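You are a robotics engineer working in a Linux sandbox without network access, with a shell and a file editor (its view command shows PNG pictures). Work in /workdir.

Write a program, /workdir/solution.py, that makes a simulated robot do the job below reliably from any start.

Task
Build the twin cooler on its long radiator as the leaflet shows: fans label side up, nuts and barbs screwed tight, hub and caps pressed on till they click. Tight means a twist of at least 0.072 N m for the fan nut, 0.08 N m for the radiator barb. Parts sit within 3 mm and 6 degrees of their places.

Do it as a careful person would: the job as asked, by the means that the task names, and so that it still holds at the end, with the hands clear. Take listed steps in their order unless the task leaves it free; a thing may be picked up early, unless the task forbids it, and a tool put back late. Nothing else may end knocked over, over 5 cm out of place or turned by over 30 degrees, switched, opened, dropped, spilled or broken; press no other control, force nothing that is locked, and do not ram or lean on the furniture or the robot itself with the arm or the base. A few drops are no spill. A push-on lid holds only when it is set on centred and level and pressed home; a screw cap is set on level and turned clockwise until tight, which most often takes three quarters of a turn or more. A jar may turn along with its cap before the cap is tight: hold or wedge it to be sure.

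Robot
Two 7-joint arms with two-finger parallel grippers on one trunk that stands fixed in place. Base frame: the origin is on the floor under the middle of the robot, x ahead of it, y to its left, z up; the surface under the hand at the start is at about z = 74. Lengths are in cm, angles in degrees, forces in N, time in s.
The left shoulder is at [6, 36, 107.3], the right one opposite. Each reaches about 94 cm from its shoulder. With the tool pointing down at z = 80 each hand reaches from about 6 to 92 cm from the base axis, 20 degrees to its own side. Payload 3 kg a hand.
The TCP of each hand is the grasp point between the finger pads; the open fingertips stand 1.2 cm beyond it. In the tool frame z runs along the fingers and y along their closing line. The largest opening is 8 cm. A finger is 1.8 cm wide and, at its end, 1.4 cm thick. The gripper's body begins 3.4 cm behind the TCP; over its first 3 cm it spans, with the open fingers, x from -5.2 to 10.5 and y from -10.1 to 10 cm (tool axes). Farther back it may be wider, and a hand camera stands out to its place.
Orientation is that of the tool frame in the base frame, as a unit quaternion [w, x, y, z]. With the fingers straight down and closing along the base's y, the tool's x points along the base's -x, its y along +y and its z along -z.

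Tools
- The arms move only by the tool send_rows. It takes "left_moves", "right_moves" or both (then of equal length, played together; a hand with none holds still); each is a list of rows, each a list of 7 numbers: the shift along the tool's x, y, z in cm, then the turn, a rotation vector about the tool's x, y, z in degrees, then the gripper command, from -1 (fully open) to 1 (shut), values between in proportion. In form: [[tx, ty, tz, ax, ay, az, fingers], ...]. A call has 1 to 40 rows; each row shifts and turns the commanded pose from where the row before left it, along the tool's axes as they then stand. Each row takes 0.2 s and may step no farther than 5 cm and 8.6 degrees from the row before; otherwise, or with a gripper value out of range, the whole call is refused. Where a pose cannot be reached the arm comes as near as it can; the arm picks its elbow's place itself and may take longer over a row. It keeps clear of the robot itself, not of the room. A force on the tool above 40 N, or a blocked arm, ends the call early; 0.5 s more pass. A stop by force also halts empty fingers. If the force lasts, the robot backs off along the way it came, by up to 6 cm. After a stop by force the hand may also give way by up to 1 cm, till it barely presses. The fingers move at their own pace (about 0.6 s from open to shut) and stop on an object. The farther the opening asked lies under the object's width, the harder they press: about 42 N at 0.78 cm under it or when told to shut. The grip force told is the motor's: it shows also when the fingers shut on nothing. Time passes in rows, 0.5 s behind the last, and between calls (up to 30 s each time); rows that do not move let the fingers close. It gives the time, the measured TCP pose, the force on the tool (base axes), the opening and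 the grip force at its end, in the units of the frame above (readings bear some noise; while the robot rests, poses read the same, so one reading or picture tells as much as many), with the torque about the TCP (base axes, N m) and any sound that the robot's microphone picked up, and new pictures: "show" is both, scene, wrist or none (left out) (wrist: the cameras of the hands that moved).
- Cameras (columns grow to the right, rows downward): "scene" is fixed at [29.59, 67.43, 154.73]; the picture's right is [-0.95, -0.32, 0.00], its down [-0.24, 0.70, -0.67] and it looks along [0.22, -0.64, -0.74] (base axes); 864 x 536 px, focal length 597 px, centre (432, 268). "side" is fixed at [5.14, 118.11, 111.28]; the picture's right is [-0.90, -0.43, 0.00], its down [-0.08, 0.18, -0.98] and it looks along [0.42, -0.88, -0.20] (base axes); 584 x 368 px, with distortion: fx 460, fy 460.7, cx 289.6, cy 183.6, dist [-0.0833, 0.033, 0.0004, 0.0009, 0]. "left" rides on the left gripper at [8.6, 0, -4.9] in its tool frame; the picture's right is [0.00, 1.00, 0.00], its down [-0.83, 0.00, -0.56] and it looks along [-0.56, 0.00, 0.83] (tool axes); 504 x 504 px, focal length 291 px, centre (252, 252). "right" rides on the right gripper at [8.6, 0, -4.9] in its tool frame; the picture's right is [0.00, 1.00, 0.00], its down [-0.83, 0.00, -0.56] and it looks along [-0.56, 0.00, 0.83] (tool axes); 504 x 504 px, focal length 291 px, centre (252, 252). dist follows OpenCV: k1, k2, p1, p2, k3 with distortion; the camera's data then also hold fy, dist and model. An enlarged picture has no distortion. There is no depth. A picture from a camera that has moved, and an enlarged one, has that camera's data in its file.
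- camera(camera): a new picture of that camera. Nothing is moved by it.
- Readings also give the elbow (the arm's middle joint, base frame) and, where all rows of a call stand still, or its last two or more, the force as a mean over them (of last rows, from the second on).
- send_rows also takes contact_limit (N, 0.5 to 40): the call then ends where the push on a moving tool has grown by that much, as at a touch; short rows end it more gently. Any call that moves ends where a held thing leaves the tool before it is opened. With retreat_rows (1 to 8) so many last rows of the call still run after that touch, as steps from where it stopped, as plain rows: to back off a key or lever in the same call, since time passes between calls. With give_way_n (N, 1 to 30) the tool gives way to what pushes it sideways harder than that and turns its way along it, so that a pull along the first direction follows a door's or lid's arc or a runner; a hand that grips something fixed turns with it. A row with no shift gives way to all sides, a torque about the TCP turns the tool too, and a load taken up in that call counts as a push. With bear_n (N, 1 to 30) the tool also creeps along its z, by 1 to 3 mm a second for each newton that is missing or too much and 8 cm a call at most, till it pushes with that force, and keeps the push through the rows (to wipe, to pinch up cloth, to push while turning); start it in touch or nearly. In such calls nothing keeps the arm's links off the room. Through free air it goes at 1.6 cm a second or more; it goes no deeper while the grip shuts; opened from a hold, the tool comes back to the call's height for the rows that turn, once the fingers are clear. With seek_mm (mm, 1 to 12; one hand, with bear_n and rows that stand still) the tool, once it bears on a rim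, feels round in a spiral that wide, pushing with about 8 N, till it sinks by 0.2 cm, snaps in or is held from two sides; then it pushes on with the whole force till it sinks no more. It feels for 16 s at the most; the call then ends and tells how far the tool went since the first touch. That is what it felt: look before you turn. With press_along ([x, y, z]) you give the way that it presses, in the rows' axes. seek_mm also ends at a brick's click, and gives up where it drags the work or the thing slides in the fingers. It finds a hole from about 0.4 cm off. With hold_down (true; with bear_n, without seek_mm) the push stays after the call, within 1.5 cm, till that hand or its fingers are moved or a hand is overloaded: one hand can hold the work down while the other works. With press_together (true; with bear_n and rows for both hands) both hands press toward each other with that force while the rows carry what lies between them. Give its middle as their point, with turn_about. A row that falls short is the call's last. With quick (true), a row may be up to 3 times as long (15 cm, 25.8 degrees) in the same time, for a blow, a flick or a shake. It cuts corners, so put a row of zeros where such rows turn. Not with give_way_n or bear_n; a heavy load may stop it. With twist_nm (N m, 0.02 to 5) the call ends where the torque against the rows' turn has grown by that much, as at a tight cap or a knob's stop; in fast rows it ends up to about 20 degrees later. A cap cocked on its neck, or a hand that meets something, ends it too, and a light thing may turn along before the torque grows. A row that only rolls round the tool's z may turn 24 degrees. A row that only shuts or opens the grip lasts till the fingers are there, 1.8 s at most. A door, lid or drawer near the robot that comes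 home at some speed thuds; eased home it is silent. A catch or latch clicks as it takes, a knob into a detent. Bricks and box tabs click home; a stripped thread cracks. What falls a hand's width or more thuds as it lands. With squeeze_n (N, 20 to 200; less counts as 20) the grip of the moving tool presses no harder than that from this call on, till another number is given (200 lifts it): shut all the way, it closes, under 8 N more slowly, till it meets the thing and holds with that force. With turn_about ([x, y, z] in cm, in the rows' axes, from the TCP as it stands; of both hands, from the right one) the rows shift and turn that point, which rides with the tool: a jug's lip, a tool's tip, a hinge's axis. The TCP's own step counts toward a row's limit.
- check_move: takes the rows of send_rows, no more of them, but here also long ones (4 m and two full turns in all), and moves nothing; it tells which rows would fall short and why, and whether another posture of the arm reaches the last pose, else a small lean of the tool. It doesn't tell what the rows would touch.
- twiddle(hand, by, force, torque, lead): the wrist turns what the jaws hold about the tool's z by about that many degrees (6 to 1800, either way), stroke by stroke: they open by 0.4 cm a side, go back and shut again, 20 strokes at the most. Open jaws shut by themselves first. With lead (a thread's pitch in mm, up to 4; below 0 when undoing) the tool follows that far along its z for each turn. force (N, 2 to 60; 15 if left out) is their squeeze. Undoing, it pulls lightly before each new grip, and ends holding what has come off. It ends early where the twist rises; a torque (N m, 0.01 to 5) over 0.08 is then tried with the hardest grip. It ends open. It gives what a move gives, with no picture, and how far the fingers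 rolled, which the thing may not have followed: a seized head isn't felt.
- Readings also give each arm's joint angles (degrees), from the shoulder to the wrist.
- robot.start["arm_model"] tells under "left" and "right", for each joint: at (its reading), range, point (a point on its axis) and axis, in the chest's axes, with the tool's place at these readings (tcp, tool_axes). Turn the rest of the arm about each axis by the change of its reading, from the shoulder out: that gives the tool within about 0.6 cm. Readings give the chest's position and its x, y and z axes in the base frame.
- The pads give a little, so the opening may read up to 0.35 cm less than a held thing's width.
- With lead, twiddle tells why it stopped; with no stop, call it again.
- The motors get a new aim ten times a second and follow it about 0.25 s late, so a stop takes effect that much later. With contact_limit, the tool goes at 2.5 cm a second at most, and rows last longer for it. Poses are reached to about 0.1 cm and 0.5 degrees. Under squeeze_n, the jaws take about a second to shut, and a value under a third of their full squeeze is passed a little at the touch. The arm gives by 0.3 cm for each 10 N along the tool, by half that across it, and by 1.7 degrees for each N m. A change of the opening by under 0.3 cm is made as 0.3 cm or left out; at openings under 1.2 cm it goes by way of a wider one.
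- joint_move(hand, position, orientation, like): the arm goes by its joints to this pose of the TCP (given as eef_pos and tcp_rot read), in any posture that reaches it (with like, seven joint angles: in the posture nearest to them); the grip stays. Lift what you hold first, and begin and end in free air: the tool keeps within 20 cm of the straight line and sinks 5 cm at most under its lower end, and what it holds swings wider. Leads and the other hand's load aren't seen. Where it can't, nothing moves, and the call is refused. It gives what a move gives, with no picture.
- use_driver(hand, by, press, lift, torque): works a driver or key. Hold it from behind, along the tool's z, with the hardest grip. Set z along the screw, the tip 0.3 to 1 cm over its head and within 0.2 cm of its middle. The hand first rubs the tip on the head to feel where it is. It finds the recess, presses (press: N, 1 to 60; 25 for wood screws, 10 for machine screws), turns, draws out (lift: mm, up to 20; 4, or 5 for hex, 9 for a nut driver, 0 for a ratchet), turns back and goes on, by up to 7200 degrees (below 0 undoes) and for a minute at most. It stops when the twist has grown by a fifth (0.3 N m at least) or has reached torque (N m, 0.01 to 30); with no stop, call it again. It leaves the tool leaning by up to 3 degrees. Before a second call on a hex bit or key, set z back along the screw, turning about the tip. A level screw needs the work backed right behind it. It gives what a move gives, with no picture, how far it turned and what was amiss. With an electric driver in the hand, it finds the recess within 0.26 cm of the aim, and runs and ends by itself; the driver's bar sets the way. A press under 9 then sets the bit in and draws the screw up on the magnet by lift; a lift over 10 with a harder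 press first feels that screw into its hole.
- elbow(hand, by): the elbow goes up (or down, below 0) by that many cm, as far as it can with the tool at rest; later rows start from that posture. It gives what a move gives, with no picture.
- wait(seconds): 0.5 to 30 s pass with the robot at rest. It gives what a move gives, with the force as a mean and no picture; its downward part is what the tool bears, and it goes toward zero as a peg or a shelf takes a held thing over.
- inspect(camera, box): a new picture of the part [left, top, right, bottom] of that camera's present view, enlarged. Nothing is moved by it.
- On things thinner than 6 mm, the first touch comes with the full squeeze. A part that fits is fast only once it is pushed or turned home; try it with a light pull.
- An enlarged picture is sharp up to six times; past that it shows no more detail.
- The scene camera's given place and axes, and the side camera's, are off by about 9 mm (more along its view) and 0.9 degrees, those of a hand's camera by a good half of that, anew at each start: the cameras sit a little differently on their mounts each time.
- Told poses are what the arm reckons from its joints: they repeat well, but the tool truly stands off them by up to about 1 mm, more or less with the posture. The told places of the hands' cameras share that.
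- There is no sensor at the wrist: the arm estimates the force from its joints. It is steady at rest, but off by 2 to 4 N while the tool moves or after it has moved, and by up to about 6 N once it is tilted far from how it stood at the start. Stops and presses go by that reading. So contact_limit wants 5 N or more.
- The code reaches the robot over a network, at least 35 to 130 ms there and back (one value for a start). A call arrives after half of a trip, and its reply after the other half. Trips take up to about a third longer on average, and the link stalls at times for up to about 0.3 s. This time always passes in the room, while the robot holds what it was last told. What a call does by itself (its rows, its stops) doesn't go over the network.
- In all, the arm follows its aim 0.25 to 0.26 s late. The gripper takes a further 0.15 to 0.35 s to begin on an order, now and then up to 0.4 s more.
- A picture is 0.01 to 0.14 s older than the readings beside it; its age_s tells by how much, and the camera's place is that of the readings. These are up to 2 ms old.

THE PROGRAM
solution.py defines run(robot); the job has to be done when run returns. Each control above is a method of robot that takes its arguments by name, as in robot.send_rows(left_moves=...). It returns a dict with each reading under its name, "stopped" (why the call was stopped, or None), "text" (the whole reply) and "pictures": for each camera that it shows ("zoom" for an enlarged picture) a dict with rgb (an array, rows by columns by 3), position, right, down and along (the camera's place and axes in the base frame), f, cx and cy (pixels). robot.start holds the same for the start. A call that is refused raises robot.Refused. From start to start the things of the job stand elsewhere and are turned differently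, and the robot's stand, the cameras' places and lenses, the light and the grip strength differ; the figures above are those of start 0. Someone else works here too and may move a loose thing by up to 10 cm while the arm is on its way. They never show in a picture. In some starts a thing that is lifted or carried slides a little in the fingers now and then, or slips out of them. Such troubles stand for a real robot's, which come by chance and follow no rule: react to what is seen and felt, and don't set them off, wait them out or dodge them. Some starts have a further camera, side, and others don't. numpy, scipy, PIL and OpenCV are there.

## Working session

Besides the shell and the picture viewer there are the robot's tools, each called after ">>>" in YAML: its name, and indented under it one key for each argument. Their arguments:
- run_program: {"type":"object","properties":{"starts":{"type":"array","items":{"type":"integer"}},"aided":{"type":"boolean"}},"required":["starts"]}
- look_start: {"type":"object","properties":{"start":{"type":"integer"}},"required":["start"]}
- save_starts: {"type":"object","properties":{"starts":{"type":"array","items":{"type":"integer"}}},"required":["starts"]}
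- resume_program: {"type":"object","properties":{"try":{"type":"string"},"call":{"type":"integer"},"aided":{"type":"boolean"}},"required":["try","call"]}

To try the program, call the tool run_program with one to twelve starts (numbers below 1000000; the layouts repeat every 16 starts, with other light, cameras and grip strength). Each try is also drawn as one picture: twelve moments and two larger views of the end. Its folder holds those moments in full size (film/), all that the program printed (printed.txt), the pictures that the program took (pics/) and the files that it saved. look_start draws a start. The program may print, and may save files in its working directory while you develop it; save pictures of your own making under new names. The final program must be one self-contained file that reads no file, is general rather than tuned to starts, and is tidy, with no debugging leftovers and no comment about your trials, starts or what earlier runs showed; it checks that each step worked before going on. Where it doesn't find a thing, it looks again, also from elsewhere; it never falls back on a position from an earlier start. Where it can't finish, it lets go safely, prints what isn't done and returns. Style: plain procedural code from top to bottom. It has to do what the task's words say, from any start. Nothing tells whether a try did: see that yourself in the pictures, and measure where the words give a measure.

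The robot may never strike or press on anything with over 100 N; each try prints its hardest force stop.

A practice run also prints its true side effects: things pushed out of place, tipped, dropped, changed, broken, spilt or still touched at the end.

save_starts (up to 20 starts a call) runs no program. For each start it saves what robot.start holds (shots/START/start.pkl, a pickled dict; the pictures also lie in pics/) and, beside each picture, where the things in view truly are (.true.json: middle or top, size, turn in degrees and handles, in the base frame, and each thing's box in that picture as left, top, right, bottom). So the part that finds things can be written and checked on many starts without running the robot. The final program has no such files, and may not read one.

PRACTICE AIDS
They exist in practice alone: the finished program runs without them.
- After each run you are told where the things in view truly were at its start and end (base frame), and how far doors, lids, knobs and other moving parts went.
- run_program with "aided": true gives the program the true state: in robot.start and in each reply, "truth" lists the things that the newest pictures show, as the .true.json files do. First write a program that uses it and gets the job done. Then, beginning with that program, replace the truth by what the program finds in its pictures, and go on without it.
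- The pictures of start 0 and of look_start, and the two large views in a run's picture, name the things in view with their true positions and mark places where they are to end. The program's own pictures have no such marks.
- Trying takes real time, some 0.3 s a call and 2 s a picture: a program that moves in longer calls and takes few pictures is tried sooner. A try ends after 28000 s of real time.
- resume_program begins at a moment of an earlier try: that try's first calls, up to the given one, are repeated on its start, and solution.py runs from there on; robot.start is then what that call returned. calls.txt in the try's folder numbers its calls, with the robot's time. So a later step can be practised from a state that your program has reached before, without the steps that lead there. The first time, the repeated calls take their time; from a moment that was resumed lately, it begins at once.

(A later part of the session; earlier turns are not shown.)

```bash
cd /workdir && ls -la . src dev && wc -l src/*.py && cat build.sh && cat dev/x_common.py dev/e1.py
```

```text
.:
total 132
drwxr-xr-x  8 agent agent  4096 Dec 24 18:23 .
drwxr-xr-x 22 root  root   4096 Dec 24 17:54 ..
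-rwxr-xr-x  1 agent agent   131 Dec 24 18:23 build.sh
drwxr-xr-x  2 agent agent  4096 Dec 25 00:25 dev
drwxr-xr-x  2 agent agent  4096 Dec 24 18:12 pics
drwxr-xr-x 46 agent agent  4096 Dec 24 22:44 runs
drwxr-xr-x 18 agent agent  4096 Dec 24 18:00 shots
-rw-r--r--  1 agent agent 94908 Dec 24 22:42 solution.py
drwxr-xr-x  2 agent agent  4096 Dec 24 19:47 src
drwxr-xr-x  3 agent agent  4096 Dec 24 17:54 start0

dev:
total 10688
drwxr-xr-x 2 agent agent    4096 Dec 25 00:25 .
drwxr-xr-x 8 agent agent    4096 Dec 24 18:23 ..
-rwxr-xr-x 1 agent agent     338 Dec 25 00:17 L.sh
-rw-r--r-- 1 agent agent    1961 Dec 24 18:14 base0.py
-rw-r--r-- 1 agent agent    2546 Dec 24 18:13 cal0.py
-rw-r--r-- 1 agent agent    1340 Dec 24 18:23 collect1.py
-rw-r--r-- 1 agent agent    2677 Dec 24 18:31 dims.py
-rw-r--r-- 1 agent agent      19 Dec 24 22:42 e1.py
-rw-r--r-- 1 agent agent    1019 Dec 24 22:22 e2.py
-rw-r--r-- 1 agent agent     597 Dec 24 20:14 ed.py
-rw-r--r-- 1 agent agent    1018 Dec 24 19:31 leaf0.py
-rw-r--r-- 1 agent agent     645 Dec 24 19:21 m.py
-rw-r--r-- 1 agent agent    2643 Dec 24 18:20 meas0.py
-rw-r--r-- 1 agent agent     457 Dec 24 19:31 mount0.pkl
-rw-r--r-- 1 agent agent     457 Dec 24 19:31 mount1.pkl
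-rw-r--r-- 1 agent agent     457 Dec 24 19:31 mount11.pkl
-rw-r--r-- 1 agent agent     457 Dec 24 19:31 mount12.pkl
-rw-r--r-- 1 agent agent     457 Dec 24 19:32 mount13.pkl
-rw-r--r-- 1 agent agent     457 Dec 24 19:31 mount2.pkl
-rw-r--r-- 1 agent agent     457 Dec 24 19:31 mount3.pkl
-rw-r--r-- 1 agent agent     457 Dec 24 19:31 mount7.pkl
-rw-r--r-- 1 agent agent     457 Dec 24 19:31 mount9.pkl
-rw-r--r-- 1 agent agent    2797 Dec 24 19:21 off.py
-rw-r--r-- 1 agent agent    1660 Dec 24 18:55 padm.py
-rw-r--r-- 1 agent agent    1558 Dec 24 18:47 radm.py
-rw-r--r-- 1 agent agent    2058 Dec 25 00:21 rm.py
-rw-r--r-- 1 agent agent    3753 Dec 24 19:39 room0.pkl
-rw-r--r-- 1 agent agent       0 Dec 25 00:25 room1.new
-rw-r--r-- 1 agent agent    3753 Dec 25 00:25 room1.pkl
-rw-r--r-- 1 agent agent    3753 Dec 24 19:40 room11.pkl
-rw-r--r-- 1 agent agent    3753 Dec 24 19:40 room12.pkl
-rw-r--r-- 1 agent agent    3753 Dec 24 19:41 room13.pkl
-rw-r--r-- 1 agent agent       0 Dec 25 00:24 room14.new
-rw-r--r-- 1 agent agent    3753 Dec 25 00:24 room14.pkl
-rw-r--r-- 1 agent agent       0 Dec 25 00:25 room15.new
-rw-r--r-- 1 agent agent    3753 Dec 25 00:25 room15.pkl
-rw-r--r-- 1 agent agent       0 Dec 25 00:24 room2.new
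-rw-r--r-- 1 agent agent    3753 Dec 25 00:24 room2.pkl
-rw-r--r-- 1 agent agent       0 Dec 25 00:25 room3.new
-rw-r--r-- 1 agent agent    3753 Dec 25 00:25 room3.pkl
-rw-r--r-- 1 agent agent       0 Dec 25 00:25 room4.new
-rw-r--r-- 1 agent agent    3753 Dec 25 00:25 room4.pkl
-rw-r--r-- 1 agent agent       0 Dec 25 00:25 room5.new
-rw-r--r-- 1 agent agent    3753 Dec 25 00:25 room5.pkl
-rw-r--r-- 1 agent agent       0 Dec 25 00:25 room6.new
-rw-r--r-- 1 agent agent    3753 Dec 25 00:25 room6.pkl
-rw-r--r-- 1 agent agent       0 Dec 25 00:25 room7.new
-rw-r--r-- 1 agent agent    3753 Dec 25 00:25 room7.pkl
-rw-r--r-- 1 agent agent       0 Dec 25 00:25 room8.new
-rw-r--r-- 1 agent agent    3753 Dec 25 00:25 room8.pkl
-rw-r--r-- 1 agent agent    3589 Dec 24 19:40 room9.pkl
-rw-r--r-- 1 agent agent 1535375 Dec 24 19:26 state_cal0.pkl
-rw-r--r-- 1 agent agent 1536001 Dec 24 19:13 state_fan0.pkl
-rw-r--r-- 1 agent agent 1536329 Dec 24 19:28 state_guard0.pkl
-rw-r--r-- 1 agent agent 1535691 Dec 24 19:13 state_over_fan.pkl
-rw-r--r-- 1 agent agent 1535996 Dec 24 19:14 state_over_guard.pkl
-rw-r--r-- 1 agent agent 1535372 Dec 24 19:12 state_over_shroud.pkl
-rw-r--r-- 1 agent agent 1535687 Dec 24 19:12 state_shroud0.pkl
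-rw-r--r-- 1 agent agent     965 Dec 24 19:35 sv.py
-rw-r--r-- 1 agent agent    1888 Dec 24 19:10 x1.py
-rw-r--r-- 1 agent agent    2388 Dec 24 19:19 x2.py
-rw-r--r-- 1 agent agent    3840 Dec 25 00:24 x_common.py

src:
total 128
drwxr-xr-x 2 agent agent  4096 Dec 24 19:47 .
drwxr-xr-x 8 agent agent  4096 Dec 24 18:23 ..
-rw-r--r-- 1 agent agent  2433 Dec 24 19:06 a_head.py
-rw-r--r-- 1 agent agent  5859 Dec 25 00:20 b_robot.py
-rw-r--r-- 1 agent agent 13198 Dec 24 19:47 c_fit.py
-rw-r--r-- 1 agent agent  9050 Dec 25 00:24 d_parts.py
-rw-r--r-- 1 agent agent 14916 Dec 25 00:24 e_room.py
-rw-r--r-- 1 agent agent 13252 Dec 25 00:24 f_survey.py
-rw-r--r-- 1 agent agent 14671 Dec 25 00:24 g_look.py
-rw-r--r-- 1 agent agent 16612 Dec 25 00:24 h_handle.py
-rw-r--r-- 1 agent agent  9368 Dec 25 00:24 i_fit.py
   91 src/a_head.py
  155 src/b_robot.py
  241 src/c_fit.py
  168 src/d_parts.py
  296 src/e_room.py
  259 src/f_survey.py
  273 src/g_look.py
  303 src/h_handle.py
  223 src/i_fit.py
 2009 total
#!/bin/bash
# usage: build.sh extra_files...   (concatenates src/*.py and the extras)
cd /workdir; cat src/*.py "$@" > solution.py
import pickle, time, os
np.set_printoptions(precision=3, suppress=True, linewidth=170)
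NCALL=[0]; NPIC=[0]
_call=call
def call(control,**a):
    NCALL[0]+=1
    r=_call(control,**a)
    if 'right_elbow' in r and getattr(job,'corner',None) is not None:
        e=r['right_elbow'][1]-job.corner[1,3]
        if e<13.0: trace('ELBOW',control,e,joints_now('right'),tool_now('right')[:3,3])
    t=[l for l in r.get('text','').split('\n') if 'leant' in l or 'crack' in l or 'passed its limit' in l]
    if t: trace('HARD',control,t[0][:120],'L',joints_now('left'),'R',joints_now('right'))
    return r
KINDS_={k.name:k for k in (RADIATOR,BARB,HUB,SHROUD,FAN,GUARD,NUT,CAP)}
class _P(pickle.Pickler):
    def persistent_id(self,o): return next((n for n,k in KINDS_.items() if o is k),None)
class _U(pickle.Unpickler):
    def persistent_load(self,n): return KINDS_[n]
def checkpoint(name,**more):
    job.more=more
    with open(f'state_{NCALL[0]:04d}.pkl','wb') as f: _P(f).dump((NCALL[0],{k:v for k,v in vars(job).items() if k!='robot'}))
    trace('checkpoint',name)
def restore(robot,run,n):
    import glob
    NCALL[0],st=_U(open(glob.glob(f'/workdir/runs/{run}*/state_{n:04d}.pkl')[0],'rb')).load(); vars(job).update(st); job.robot=robot
    for p in job.parts:
        for k,v in vars(new_part(p.kind)).items(): vars(p).setdefault(k,v)
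def keep_log(views,ahead):
    pack=lambda V:[{**{k:x for k,x in vars(v).items() if k not in('free','tones','held')},'rgb':cv2.imencode('.png',v.rgb)[1]} for v in V]
    pickle.dump((pack(views),pack(ahead),{h:a.mount for h,a in job.arms.items()}),open(f'survey_{NCALL[0]:04d}.pkl','wb'))
def six(F): return np.r_[F[:3,3],turn_of(F)]
def trace(*a,view=None,form=None,frame=None,but=None):
    print(f'[{NCALL[0]}]',*[round(float(x),3) if isinstance(x,(float,np.floating)) else x for x in a],flush=True)
    if view is not None:
        im=(255*(view.rgb/255.)**0.7).astype(np.uint8)
        if frame is not None:
            for p in outline(view,form,frame,things_in(view,but) if but is not None else fingers_in(view),spacing=8).pixels: cv2.circle(im,tuple(np.round(p*16).astype(int).tolist()),13,(0,255,0),-1,cv2.LINE_AA,4)
        cv2.putText(im,f'{NCALL[0]} {a[0]}',(3,16),0,0.6,(255,0,255),2)
        NPIC[0]+=1; cv2.imwrite(f'v{NCALL[0]:04d}_{NPIC[0]%10}{a[0]}.jpg',im[...,::-1])
def report(r,hand,*a): trace(*a,(r['stopped'] or '')[:70],'tcp',tool_now(hand)[:3,3],'F',np.array(r[hand+'_ft_force']),'w',opening(hand),[l for l in r['text'].split('\n') if 'sound' in l.lower() or 'click' in l.lower()])

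def extra(r): return [l for l in r['text'].split('\n') if not l.startswith(('left_','right_','chest'))]
START=int(os.getcwd().split('start')[-1]) if '_start' in os.getcwd() else 0
LIMIT=[2600,8]; _trace=trace; _last=[None]
def trace(*a,**k):
    if a[0]=='SETBACK': LIMIT[1]-=1
    if NCALL[0]>LIMIT[0] or LIMIT[1]<0: print('DEV LIMIT'); raise SystemExit
    _trace(*a,**k)
import builtins, atexit
_LOG=open('log.txt','a') if '_start' in os.getcwd() else None
def print(*a,**k):
    if _LOG: builtins.print(*a,file=_LOG,flush=True)
    else: builtins.print(*a,**k)
    if _LOG and any(w in ' '.join(map(str,a[:2])) for w in ('LIMIT','REFUSED','Not done','leant')): builtins.print(' '.join(map(str,a))[:110])

def note_search(part,point,views,found):
    found=sorted(found,key=lambda f:-f[0])
    trace('near',part.kind.name,point,[(round(s,2),middle_of(part.kind,f).round(1).tolist(),round(lean(f))) for s,f in found[:3]],view=views[0] if views else None,form=part.kind.form,frame=found[0][1] if found else None)
    if _LOG:
        V=[{**{k:x for k,x in vars(v).items() if k not in('free','tones','held')},'rgb':cv2.imencode('.png',v.rgb)[1]} for v in views]
        with open(f'near_{NCALL[0]:04d}.pkl','wb') as f: _P(f).dump((part,point,V,{k:v for k,v in vars(job).items() if k!='robot'}))
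LIMIT[:]=[2300,10]
```

```bash
cd /workdir && cat src/a_head.py src/b_robot.py src/c_fit.py
```

```text
"""Builds the twin cooler: barbs, hub, shrouds, fans, guards, nuts and caps, in the leaflet's order.

Lengths are in cm and angles in degrees. A pose is a 4 x 4 matrix. A stance is the tool's
(x, y, z, yaw, tilt, roll): yaw about the vertical, tilt about the closing line (camera side up if positive).
"""
from types import SimpleNamespace as Record

import cv2
import numpy as np
from scipy.spatial import ConvexHull
from scipy.spatial.transform import Rotation

HANDS = ("left", "right")
TABLE = 74.0
UP = np.array([0.0, 0.0, 1.0])

job = Record()


class Setback(Exception):
    """A step did not work out."""


# ---------------------------------------------------------------- poses

def pose(point=(0, 0, 0), turn=(0, 0, 0)):
    result = np.eye(4)
    result[:3, :3] = Rotation.from_rotvec(np.radians(turn)).as_matrix()
    result[:3, 3] = point
    return result


def flat(x, y, z, yaw=0.0):
    return pose((x, y, z), (0, 0, yaw))


def inverse(frame):
    return np.linalg.inv(frame)


def carry(frame, points):
    return np.asarray(points, float) @ frame[:3, :3].T + frame[:3, 3]


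def turn_of(frame):
    return np.degrees(Rotation.from_matrix(frame[:3, :3]).as_rotvec())


def length(vectors):
    return np.linalg.norm(vectors, axis=-1)


def unit(vectors):
    return vectors / np.maximum(length(vectors), 1e-9)[..., None]


def wrap(angle, period=360.0):
    return (angle + period / 2) % period - period / 2


def bearing(vector):
    return np.degrees(np.arctan2(vector[1], vector[0]))


def heading(angle):
    return np.array([np.cos(np.radians(angle)), np.sin(np.radians(angle)), 0.0])


def lean(frame):
    """The angle between a frame's z axis and the vertical."""
    return np.degrees(np.arccos(np.clip(frame[2, 2], -1, 1)))


def tool_pose(stance):
    """The pose of a stance, or the poses of an array of them."""
    stance = np.asarray(stance, float)
    result = np.tile(np.eye(4), (*stance.shape[:-1], 1, 1))
    result[..., :3, :3] = Rotation.from_euler("ZXY", stance[..., [3, 5, 4]] + [0, 0, 180], degrees=True).as_matrix()
    result[..., :3, 3] = stance[..., :3]
    return result


def stance_of(frame, near_yaw):
    yaw = near_yaw + wrap(bearing(frame[:3, 1]) - 90 - near_yaw)
    return np.array([*frame[:3, 3], yaw, *np.degrees([np.arctan2(frame[2, 0], -frame[2, 2]), np.arcsin(frame[2, 1])])])


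def raised(stance, height):
    return np.asarray(stance, float) + [0, 0, height, 0, 0, 0]


# ---------------------------------------------------------------- arms and cameras

DRAWN_MOUNT = pose((8.58, 0, -4.84), (0, -34.21, 0)) @ pose(turn=(0, 0, 90))


def call(control, **arguments):
    reply = getattr(job.robot, control)(**arguments)
    if "left_eef_pos" in reply:
        job.reading = reply
    return reply


def tool_now(hand):
    w, x, y, z = job.reading[hand + "_tcp_rot"]
    return pose(job.reading[hand + "_eef_pos"], Rotation.from_quat([x, y, z, w]).as_rotvec(degrees=True))


def other_hand(hand):
    return HANDS[hand == HANDS[0]]


def joints_now(hand):
    return np.array(job.reading[hand + "_joint angles"])


def opening(hand):
    return min(job.reading[hand + "_width"], 8.0)


def wound_yaw(hand, angles):
    """Roughly the tool's yaw at some joint angles, whole turns included."""
    return (-1 if hand == "left" else 1) * (angles[0] + angles[2] - angles[6])


def resync(hand, frame=None):
    """Takes the measured pose as the commanded one."""
    arm = job.arms[hand]
    arm.command = tool_now(hand) if frame is None else frame
    arm.stance = stance_of(arm.command, wound_yaw(hand, joints_now(hand)))


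def between(start, end, step=4.7, turn=8.0):
    """Evenly spaced stances from start (left out) to end."""
    change = np.asarray(end, float) - start
    count = max(1, int(np.ceil(max(length(change[:3]) / step, length(change[3:]) / turn))))
    return [start + change * (i + 1) / count for i in range(count)]


def rows_through(frame, stances, fingers):
    rows = []
    for stance in stances:
        goal = tool_pose(stance)
        change = inverse(frame) @ goal
        rows.append([round(float(v), 4) for v in (*change[:3, 3], *turn_of(change), fingers)])
        frame = goal
    return rows


def move(hand, *stances, step=4.7, width=None, **options):
    """Goes through the stances in straight lines. Returns the last reply."""
    arm = job.arms[hand]
    if width is not None:
        arm.fingers = 1 - width / 4
    way = []
    for stance in stances:
        last = way[-1] if way else arm.stance
        way += between(last, stance, step) if length(stance - last) > 1e-6 else []
    way = way or [arm.stance]
    while way:
        part, way = way[:40], way[40:]
        reply = call("send_rows", **{hand + "_moves": rows_through(arm.command, part, arm.fingers)}, **options)
        arm.stance, arm.command = part[-1], tool_pose(part[-1])
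        if not arrive(hand, reply):
            break
    return reply


def arrive(hand, reply):
    """Notes in a reply, as "arrived", whether the hand got where it was sent."""
    miss = inverse(job.arms[hand].command) @ tool_now(hand)
    reply["arrived"] = not reply["stopped"] and length(miss[:3, 3]) < 1.2 and length(turn_of(miss)) < 4
    if not reply["arrived"]:
        if "as much as was asked" not in (reply["stopped"] or ""): trace("NOT ARRIVED", hand, six(miss), reply[hand + "_ft_force"], extra(reply))
        resync(hand)
    return reply["arrived"]


def set_fingers(hand, width, **options):
    return move(hand, job.arms[hand].stance, width=width, **options)


def view_from(hand, picture):
    axes = np.column_stack([picture["right"], picture["down"], picture["along"]])
    told = pose(picture["position"], Rotation.from_matrix(axes).as_rotvec(degrees=True))
    return Record(hand=hand, rgb=picture["rgb"], f=picture["f"], tool=told @ inverse(DRAWN_MOUNT),
                  centre=np.array([picture["cx"], picture["cy"]]) - 0.5, opening=opening(hand),
                  held=job.arms[hand].held if hand in job.arms else None)


def camera_of(view):
    return view.tool @ job.arms[view.hand].mount


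def project(view, points):
    """The pixels of points given in the base frame, and their depths."""
    local = carry(inverse(camera_of(view)), points)
    depth = np.maximum(local[..., 2], 0.1)
    return local[..., :2] / depth[..., None] * view.f + view.centre, depth


def ray(view, pixel):
    return camera_of(view)[:3, :3] @ [*((pixel - view.centre) / view.f), 1]


def on_level(view, pixel, height):
    eye, direction = camera_of(view)[:3, 3], ray(view, pixel)
    return eye + direction * (height - eye[2]) / direction[2]


def look(hand):
    return view_from(hand, call("camera", camera=hand)["pictures"][hand])


def zoom(hand, points, margin=0.5):
    """An enlarged picture of the points and a margin round them."""
    wide = job.arms[hand].lens
    wide.tool = tool_now(hand)
    pixels, depths = project(wide, points)
    size = wide.rgb.shape[0]
    low, high = np.clip(pixels.min(0), 0, size), np.clip(pixels.max(0), 0, size)
    half = int(np.clip(max(high - low) / 2 + margin * wide.f / depths.min(), size / 12, size / 2))
    u, v = np.clip((low + high) / 2, half, size - half).astype(int).tolist()
    box = [u - half, v - half, u + half, v + half]
    return view_from(hand, call("inspect", camera=hand, box=box)["pictures"]["zoom"])


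def aimed(hand, point, distance, yaw, tilt):
    """The stance from which the hand's camera looks straight at a point."""
    spot = carry(tool_pose((0, 0, 0, yaw, tilt, 0)) @ job.arms[hand].mount, (0, 0, distance))
    return np.array([*(point - spot), yaw, tilt, 0])


def wake(robot):
    job.robot, job.reading, job.arms = robot, robot.start, {}
    job.chest = np.array(robot.start["chest position"])
    job.radiator, job.corner, job.parts, job.misses, job.snags, job.stale = None, None, [], [], [], True
    job.fixtures = [([UNSEEN], np.eye(4))]
    for hand in HANDS:
        lens = view_from(hand, robot.start["pictures"][hand])
        model = Record(**{name: np.array(value) for name, value in robot.start["arm_model"][hand].items()})
        job.arms[hand] = Record(stance=np.zeros(6), fingers=-1.0, mount=DRAWN_MOUNT, lens=lens, model=model,
                                held=None, parked=False, calibrated=False)
        resync(hand, lens.tool)


# ---------------------------------------------------------------- fitting a shape to the edges in pictures

def solid(points, sign=0, paint=0):
    """A convex piece. sign: which way the picture's value steps outward over its outline, None for no outline.

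    Pieces of the same paint show no edge against each other."""
    hull = ConvexHull(points)
    return Record(points=hull.points[hull.vertices], planes=np.unique(hull.equations.round(4), axis=0),
                  sign=sign, paint=paint)


def hoop(radius, z, at=(0, 0), count=32):
    angles = np.linspace(0, 2 * np.pi, count, endpoint=False)
    return np.column_stack([at[0] + radius * np.cos(angles), at[1] + radius * np.sin(angles), np.full(count, z)])


def barrel(profile, at=(0, 0), count=32, **looks):
    """A turned piece from (radius, height) pairs."""
    return solid(np.vstack([hoop(radius, z, at, count) for radius, z in profile]), **looks)


def corners(xs, ys, zs):
    return np.array([(x, y, z) for x in xs for y in ys for z in zs], float)


def block(xs, ys, zs, rounding=0.0, **looks):
    """A box with all its edges rounded."""
    inner = [(low + rounding, high - rounding) for low, high in (xs, ys, zs)]
    bulges = unit(corners(*[(-1, 0, 1)] * 3)) * rounding
    return solid((corners(*inner)[:, None] + bulges).reshape(-1, 3), **looks)


def skin(piece, spacing):
    """Points spread over the surface of a convex piece."""
    points = [piece.points]
    for a, b, c in piece.points[ConvexHull(piece.points).simplices]:
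        count = int(max(length(np.array([a - b, b - c, c - a]))) / spacing) + 1
        u, v = np.nonzero(np.tri(count + 1)[::-1])
        points.append(a + np.outer(u, b - a) / count + np.outer(v, c - a) / count)
    points = np.vstack(points)
    return points[np.unique(np.round(points / (0.7 * spacing)), axis=0, return_index=True)[1]]


def line_mark(start, end, across, sign=0):
    """A straight edge on a surface; the picture's value steps by sign toward across."""
    return Record(points=np.array([start, end], float), across=np.array([across, across], float), sign=sign, girth=0)


def ring_mark(radius, z, at=(0, 0), sign=0):
    points = hoop(radius, z, at, 72)
    points = np.vstack([points, points[:1]])
    return Record(points=points, across=unit(points - [*at, z]), sign=sign, girth=0)


def wire(mark, girth):
    """The two sides of a round wire that runs along a mark."""
    return [Record(points=mark.points, across=side * mark.across, sign=0, girth=girth) for side in (1, -1)]


def shape(solids, marks=(), tone="light"):
    points = np.vstack([item.points for item in [*solids, *marks]])
    return Record(solids=solids, marks=marks, tone=tone, points=points, middle=(points.min(0) + points.max(0)) / 2)


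def toned(view, tone):
    """The picture as one value a pixel, and the level against which a step in it counts."""
    tones = vars(view).setdefault("tones", {})
    if tone not in tones:
        red, green, blue = cv2.split(cv2.GaussianBlur(view.rgb.astype(np.float32), (0, 0), 0.9))
        light = (red + green + blue) / 3
        value = {"light": light, "red": red - 1.12 * green, "yellow": red - 1.3 * blue}[tone]
        tones[tone] = value, cv2.GaussianBlur(light, (0, 0), 3) + 15
    return tones[tone]


def sample(image, pixels):
    pixels = pixels.astype(np.float32)
    grid = pixels.reshape(len(pixels), -1, 2)
    return cv2.remap(image, grid, None, cv2.INTER_LINEAR, borderMode=cv2.BORDER_REPLICATE).reshape(pixels.shape[:-1])


def first_hits(piece, eye, points):
    """How far along the sight lines to the points (1 at the point) they enter a piece."""
    gaps = piece.planes[:, :3] @ eye + piece.planes[:, 3]
    rates = (points - eye) @ piece.planes[:, :3].T
    reach = -gaps / np.where(np.abs(rates) < 1e-9, 1e-9, rates)
    enter = np.where(rates < 0, reach, 0).max(1)
    return np.where(enter < np.where(rates >= 0, reach, np.inf).min(1), enter, np.inf)


def spaced(view, frame, points, spacing):
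    """Evenly spaced spots on a line through points: segment numbers and shares of the segments."""
    pixels, depths = project(view, carry(frame, points))
    spans = np.where(np.minimum(depths[1:], depths[:-1]) > 1, length(np.diff(pixels, axis=0)), 0)
    ends = np.cumsum(spans)
    count = min(int(ends[-1] / spacing + 0.5), 400)
    along = (np.arange(count) + 0.5) * ends[-1] / max(count, 1)
    which = np.searchsorted(ends, along)
    share = 1 - (ends[which] - along) / np.maximum(spans[which], 1e-9)
    share = share * depths[which] / (share * depths[which] + (1 - share) * depths[which + 1])
    spots = points[which] + share[:, None] * (points[which + 1] - points[which])
    return spots, which, unit(pixels[which + 1] - pixels[which]) @ np.array([[0, -1], [1, 0]])


def outline(view, form, frame, screens=(), spacing=5.0):
    """The visible edges of a shape at a pose: points, pixels, normals and signs. screens: (pieces, pose) in the way."""
    camera = camera_of(view)
    spots, normals, signs, owners = [np.zeros((0, 3))], [np.zeros((0, 2))], [], []
    for number, piece in enumerate(form.solids):
        if piece.sign is not None:
            pixels, depths = project(view, carry(frame, piece.points))
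            ahead = np.flatnonzero(depths > 1)
            if len(ahead) > 3:
                order = ahead[cv2.convexHull(pixels[ahead].astype(np.float32), returnPoints=False)[:, 0]]
                found, _, outward = spaced(view, frame, piece.points[np.append(order, order[0])], spacing)
                spots.append(found)
                normals.append(outward)
                signs += [piece.sign] * len(found)
                owners += [number] * len(found)
    for mark in form.marks:
        found, which, across = spaced(view, frame, mark.points, spacing)
        step = project(view, carry(frame, found + 0.05 * mark.across[which]))[0] - project(view, carry(frame, found))[0]
        normals.append(across * np.where((across * step).sum(1) < 0, -1, 1)[:, None])
        spots.append(found + mark.girth * normals[-1] @ camera[:3, :2].T @ frame[:3, :3])
        signs += [mark.sign] * len(found)
        owners += [-1] * len(found)
    points, normals, signs, owners = carry(frame, np.vstack(spots)), np.vstack(normals), np.array(signs), np.array(owners)
    pixels, depths = project(view, points)
    keep = ((pixels > 4) & (pixels < view.rgb.shape[0] - 5)).all(1)
    beside = points + (normals @ camera[:3, :2].T) * (np.where(owners < 0, 0, 2.5) * depths / view.f)[:, None]
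    paints = np.array([piece.paint for piece in form.solids] + [-1])
    for group, (pieces, place) in enumerate([(form.solids, frame), *screens]):
        back = inverse(place)
        eye, local = carry(back, camera[:3, 3]), carry(back, beside)
        for number, piece in enumerate(pieces):
            box = project(view, carry(place, piece.points))[0]
            near = np.flatnonzero(keep & ((pixels > box.min(0) - 3) & (pixels < box.max(0) + 3)).all(1)
                                  & ((owners != number) | (group > 0)))
            if len(near):
                blends = (paints[owners[near]] == piece.paint) & (group == 0)
                keep[near] = first_hits(piece, eye, local[near]) >= np.where(blends, 1e9, 1 - 0.15 / depths[near])
    return Record(points=points[keep], pixels=pixels[keep], normals=normals[keep], signs=signs[keep],
                  depths=depths[keep], owners=owners[keep])


def firmness(steps):
    """Maps a relative step in the picture to 0..1, so that strong clutter does not outvote a faint edge."""
    steps = np.maximum(steps - 0.004, 0)
    return steps / (steps + 0.02)


def edges_near(view, tone, edge, reach):
    """For each point of an outline: the offsets of the best steps along its normal, and their firmness."""
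    value, level = toned(view, tone)
    offsets = np.arange(-reach - 2, reach + 3)
    along = edge.normals @ np.array([[0, 1], [-1, 0]])
    spots = (edge.pixels[:, None, None] + offsets[:, None, None] * edge.normals[:, None, None]
             + np.array([-2, 0, 2])[:, None] * along[:, None, None])
    profile = sample(value, spots).mean(2)
    steps = (profile[:, 2:] - profile[:, :-2]) / 2
    steps = np.where(edge.signs[:, None] == 0, np.abs(steps), steps * edge.signs[:, None])
    before, here, after = steps[:, :-2], steps[:, 1:-1], steps[:, 2:]
    strength = np.where((here >= before) & (here > after), here / sample(level, spots[:, 2:-2, 1]), 0)
    shift = np.clip(0.5 * (before - after) / np.minimum(before - 2 * here + after, -1e-6), -1, 1)
    best = np.argsort(-strength, axis=1)[:, :5]
    strength = np.take_along_axis(strength, best, 1)
    weights = firmness(strength) * np.sqrt(np.maximum(strength, 0) / np.maximum(strength[:, :1], 1e-6))
    return np.take_along_axis(offsets[2:-2] + shift, best, 1), weights


def refine(views, form, frame, spread, reach=0.3, screens=lambda view: (), prior=None):
    """Moves a pose till the shape's edges lie on those of the views. Returns it with a score from 0 to 1.

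    spread: how far the pose may be from the prior along and about the base axes.
    form is a shape, or a function that gives the shape for a view."""
    prior = frame if prior is None else prior
    stiffness = 1 / np.square(np.multiply(spread, [1, 1, 1] + [np.pi / 180] * 3))
    for width in (reach, reach / 2.5, reach / 6, 0):
        rows, offsets, weights, scales, shares = [], [], [], [], []
        for view in views:
            seen = form(view) if callable(form) else form
            edge = outline(view, seen, frame, screens(view))
            if len(edge.points) < 8:
                continue
            scale = view.f / edge.depths
            found = edges_near(view, seen.tone, edge, int(np.clip(width * np.median(scale), 4, 60)))
            inward = -(edge.normals * (edge.pixels - view.centre)).sum(1) / view.f
            pull = (np.column_stack([edge.normals, inward]) * scale[:, None]) @ camera_of(view)[:3, :3].T
            rows.append(np.hstack([pull, np.cross(edge.points - frame[:3, 3], pull)]))
            offsets.append(found[0])
            weights.append(found[1])
            scales.append(scale)
            shares.append(np.full(len(scale), min(1, 60 / len(scale))))
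        if not rows:
            return frame, 0.0
        rows, offsets, weights, scales, shares = (np.concatenate(v) for v in (rows, offsets, weights, scales, shares))
        drift = np.r_[frame[:3, 3] - prior[:3, 3], np.radians(turn_of(frame @ inverse(prior)))]
        change = np.zeros(6)
        for narrowing in (0.7, 0.7, 0.55, 0.45, 0.35, 0.3, 0.25):
            blur = np.maximum(width * narrowing * scales, 0.6 + 0.006 * scales)[:, None]
            match = weights * np.exp(-0.5 * np.square((offsets - (rows @ change)[:, None]) / blur))
            trust = match / (match.sum(1, keepdims=True) + 0.15) * (shares / np.square(0.3 + 0.25 * blur[:, 0]))[:, None]
            change = np.linalg.solve((rows.T * trust.sum(1)) @ rows + np.diag(stiffness),
                                     rows.T @ (trust * offsets).sum(1) - stiffness * drift)
        frame = pose(frame[:3, 3] + change[:3], np.degrees(change[3:])) @ pose(-frame[:3, 3]) @ frame
    return frame, float(np.average(match.max(1), weights=shares))


def search(view, form, frames, reach, screens=(), grain=0.06, level=True):
    """Slides each pose's outline over the picture; returns (score, pose) pairs, the best first.

    The poses shift level, or else across the line of sight. grain is the finest detail that counts."""
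    depth = project(view, carry(frames[0], form.middle))[1]
    shrink = min(1.0, depth / view.f / grain)
    value, base = (cv2.resize(image, None, fx=shrink, fy=shrink, interpolation=cv2.INTER_AREA)
                   for image in toned(view, form.tone))
    value = cv2.GaussianBlur(value, (0, 0), 0.8)
    radius = int(reach * view.f / depth * shrink) + 1
    down, right = (np.pad(steps / base, radius + 1) for steps in np.gradient(value))
    shifts = np.arange(-radius, radius + 1)
    results = []
    for frame in frames:
        edge = outline(view, form, frame, screens, spacing=2.5 / shrink)
        if len(edge.points) < 8:
            continue
        every = slice(None, None, len(edge.points) // 250 + 1)
        u, v = np.round((edge.pixels[every] + 0.5) * shrink + radius + 0.5).astype(int).T[:, :, None, None]
        nu, nv = edge.normals[every].astype(np.float32).T[:, :, None, None]
        du, dv = right[v + shifts[:, None], u + shifts], down[v + shifts[:, None], u + shifts]
        steps, signs = du * nu + dv * nv, edge.signs[every][:, None, None]
        steps = np.where(signs == 0, np.abs(steps), steps * signs) - np.abs(du * nv - dv * nu)
        scores = firmness(0.5 * steps).mean(0)
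        row, column = np.unravel_index(scores.argmax(), scores.shape)
        middle = edge.points.mean(0)
        pixel, distance = project(view, middle)
        pixel = pixel + np.array([shifts[column], shifts[row]]) / shrink
        there = on_level(view, pixel, middle[2]) if level else camera_of(view)[:3, 3] + ray(view, pixel) * distance
        results.append((float(scores.max()), pose(there - middle) @ frame))
    return sorted(results, key=lambda result: -result[0])
```

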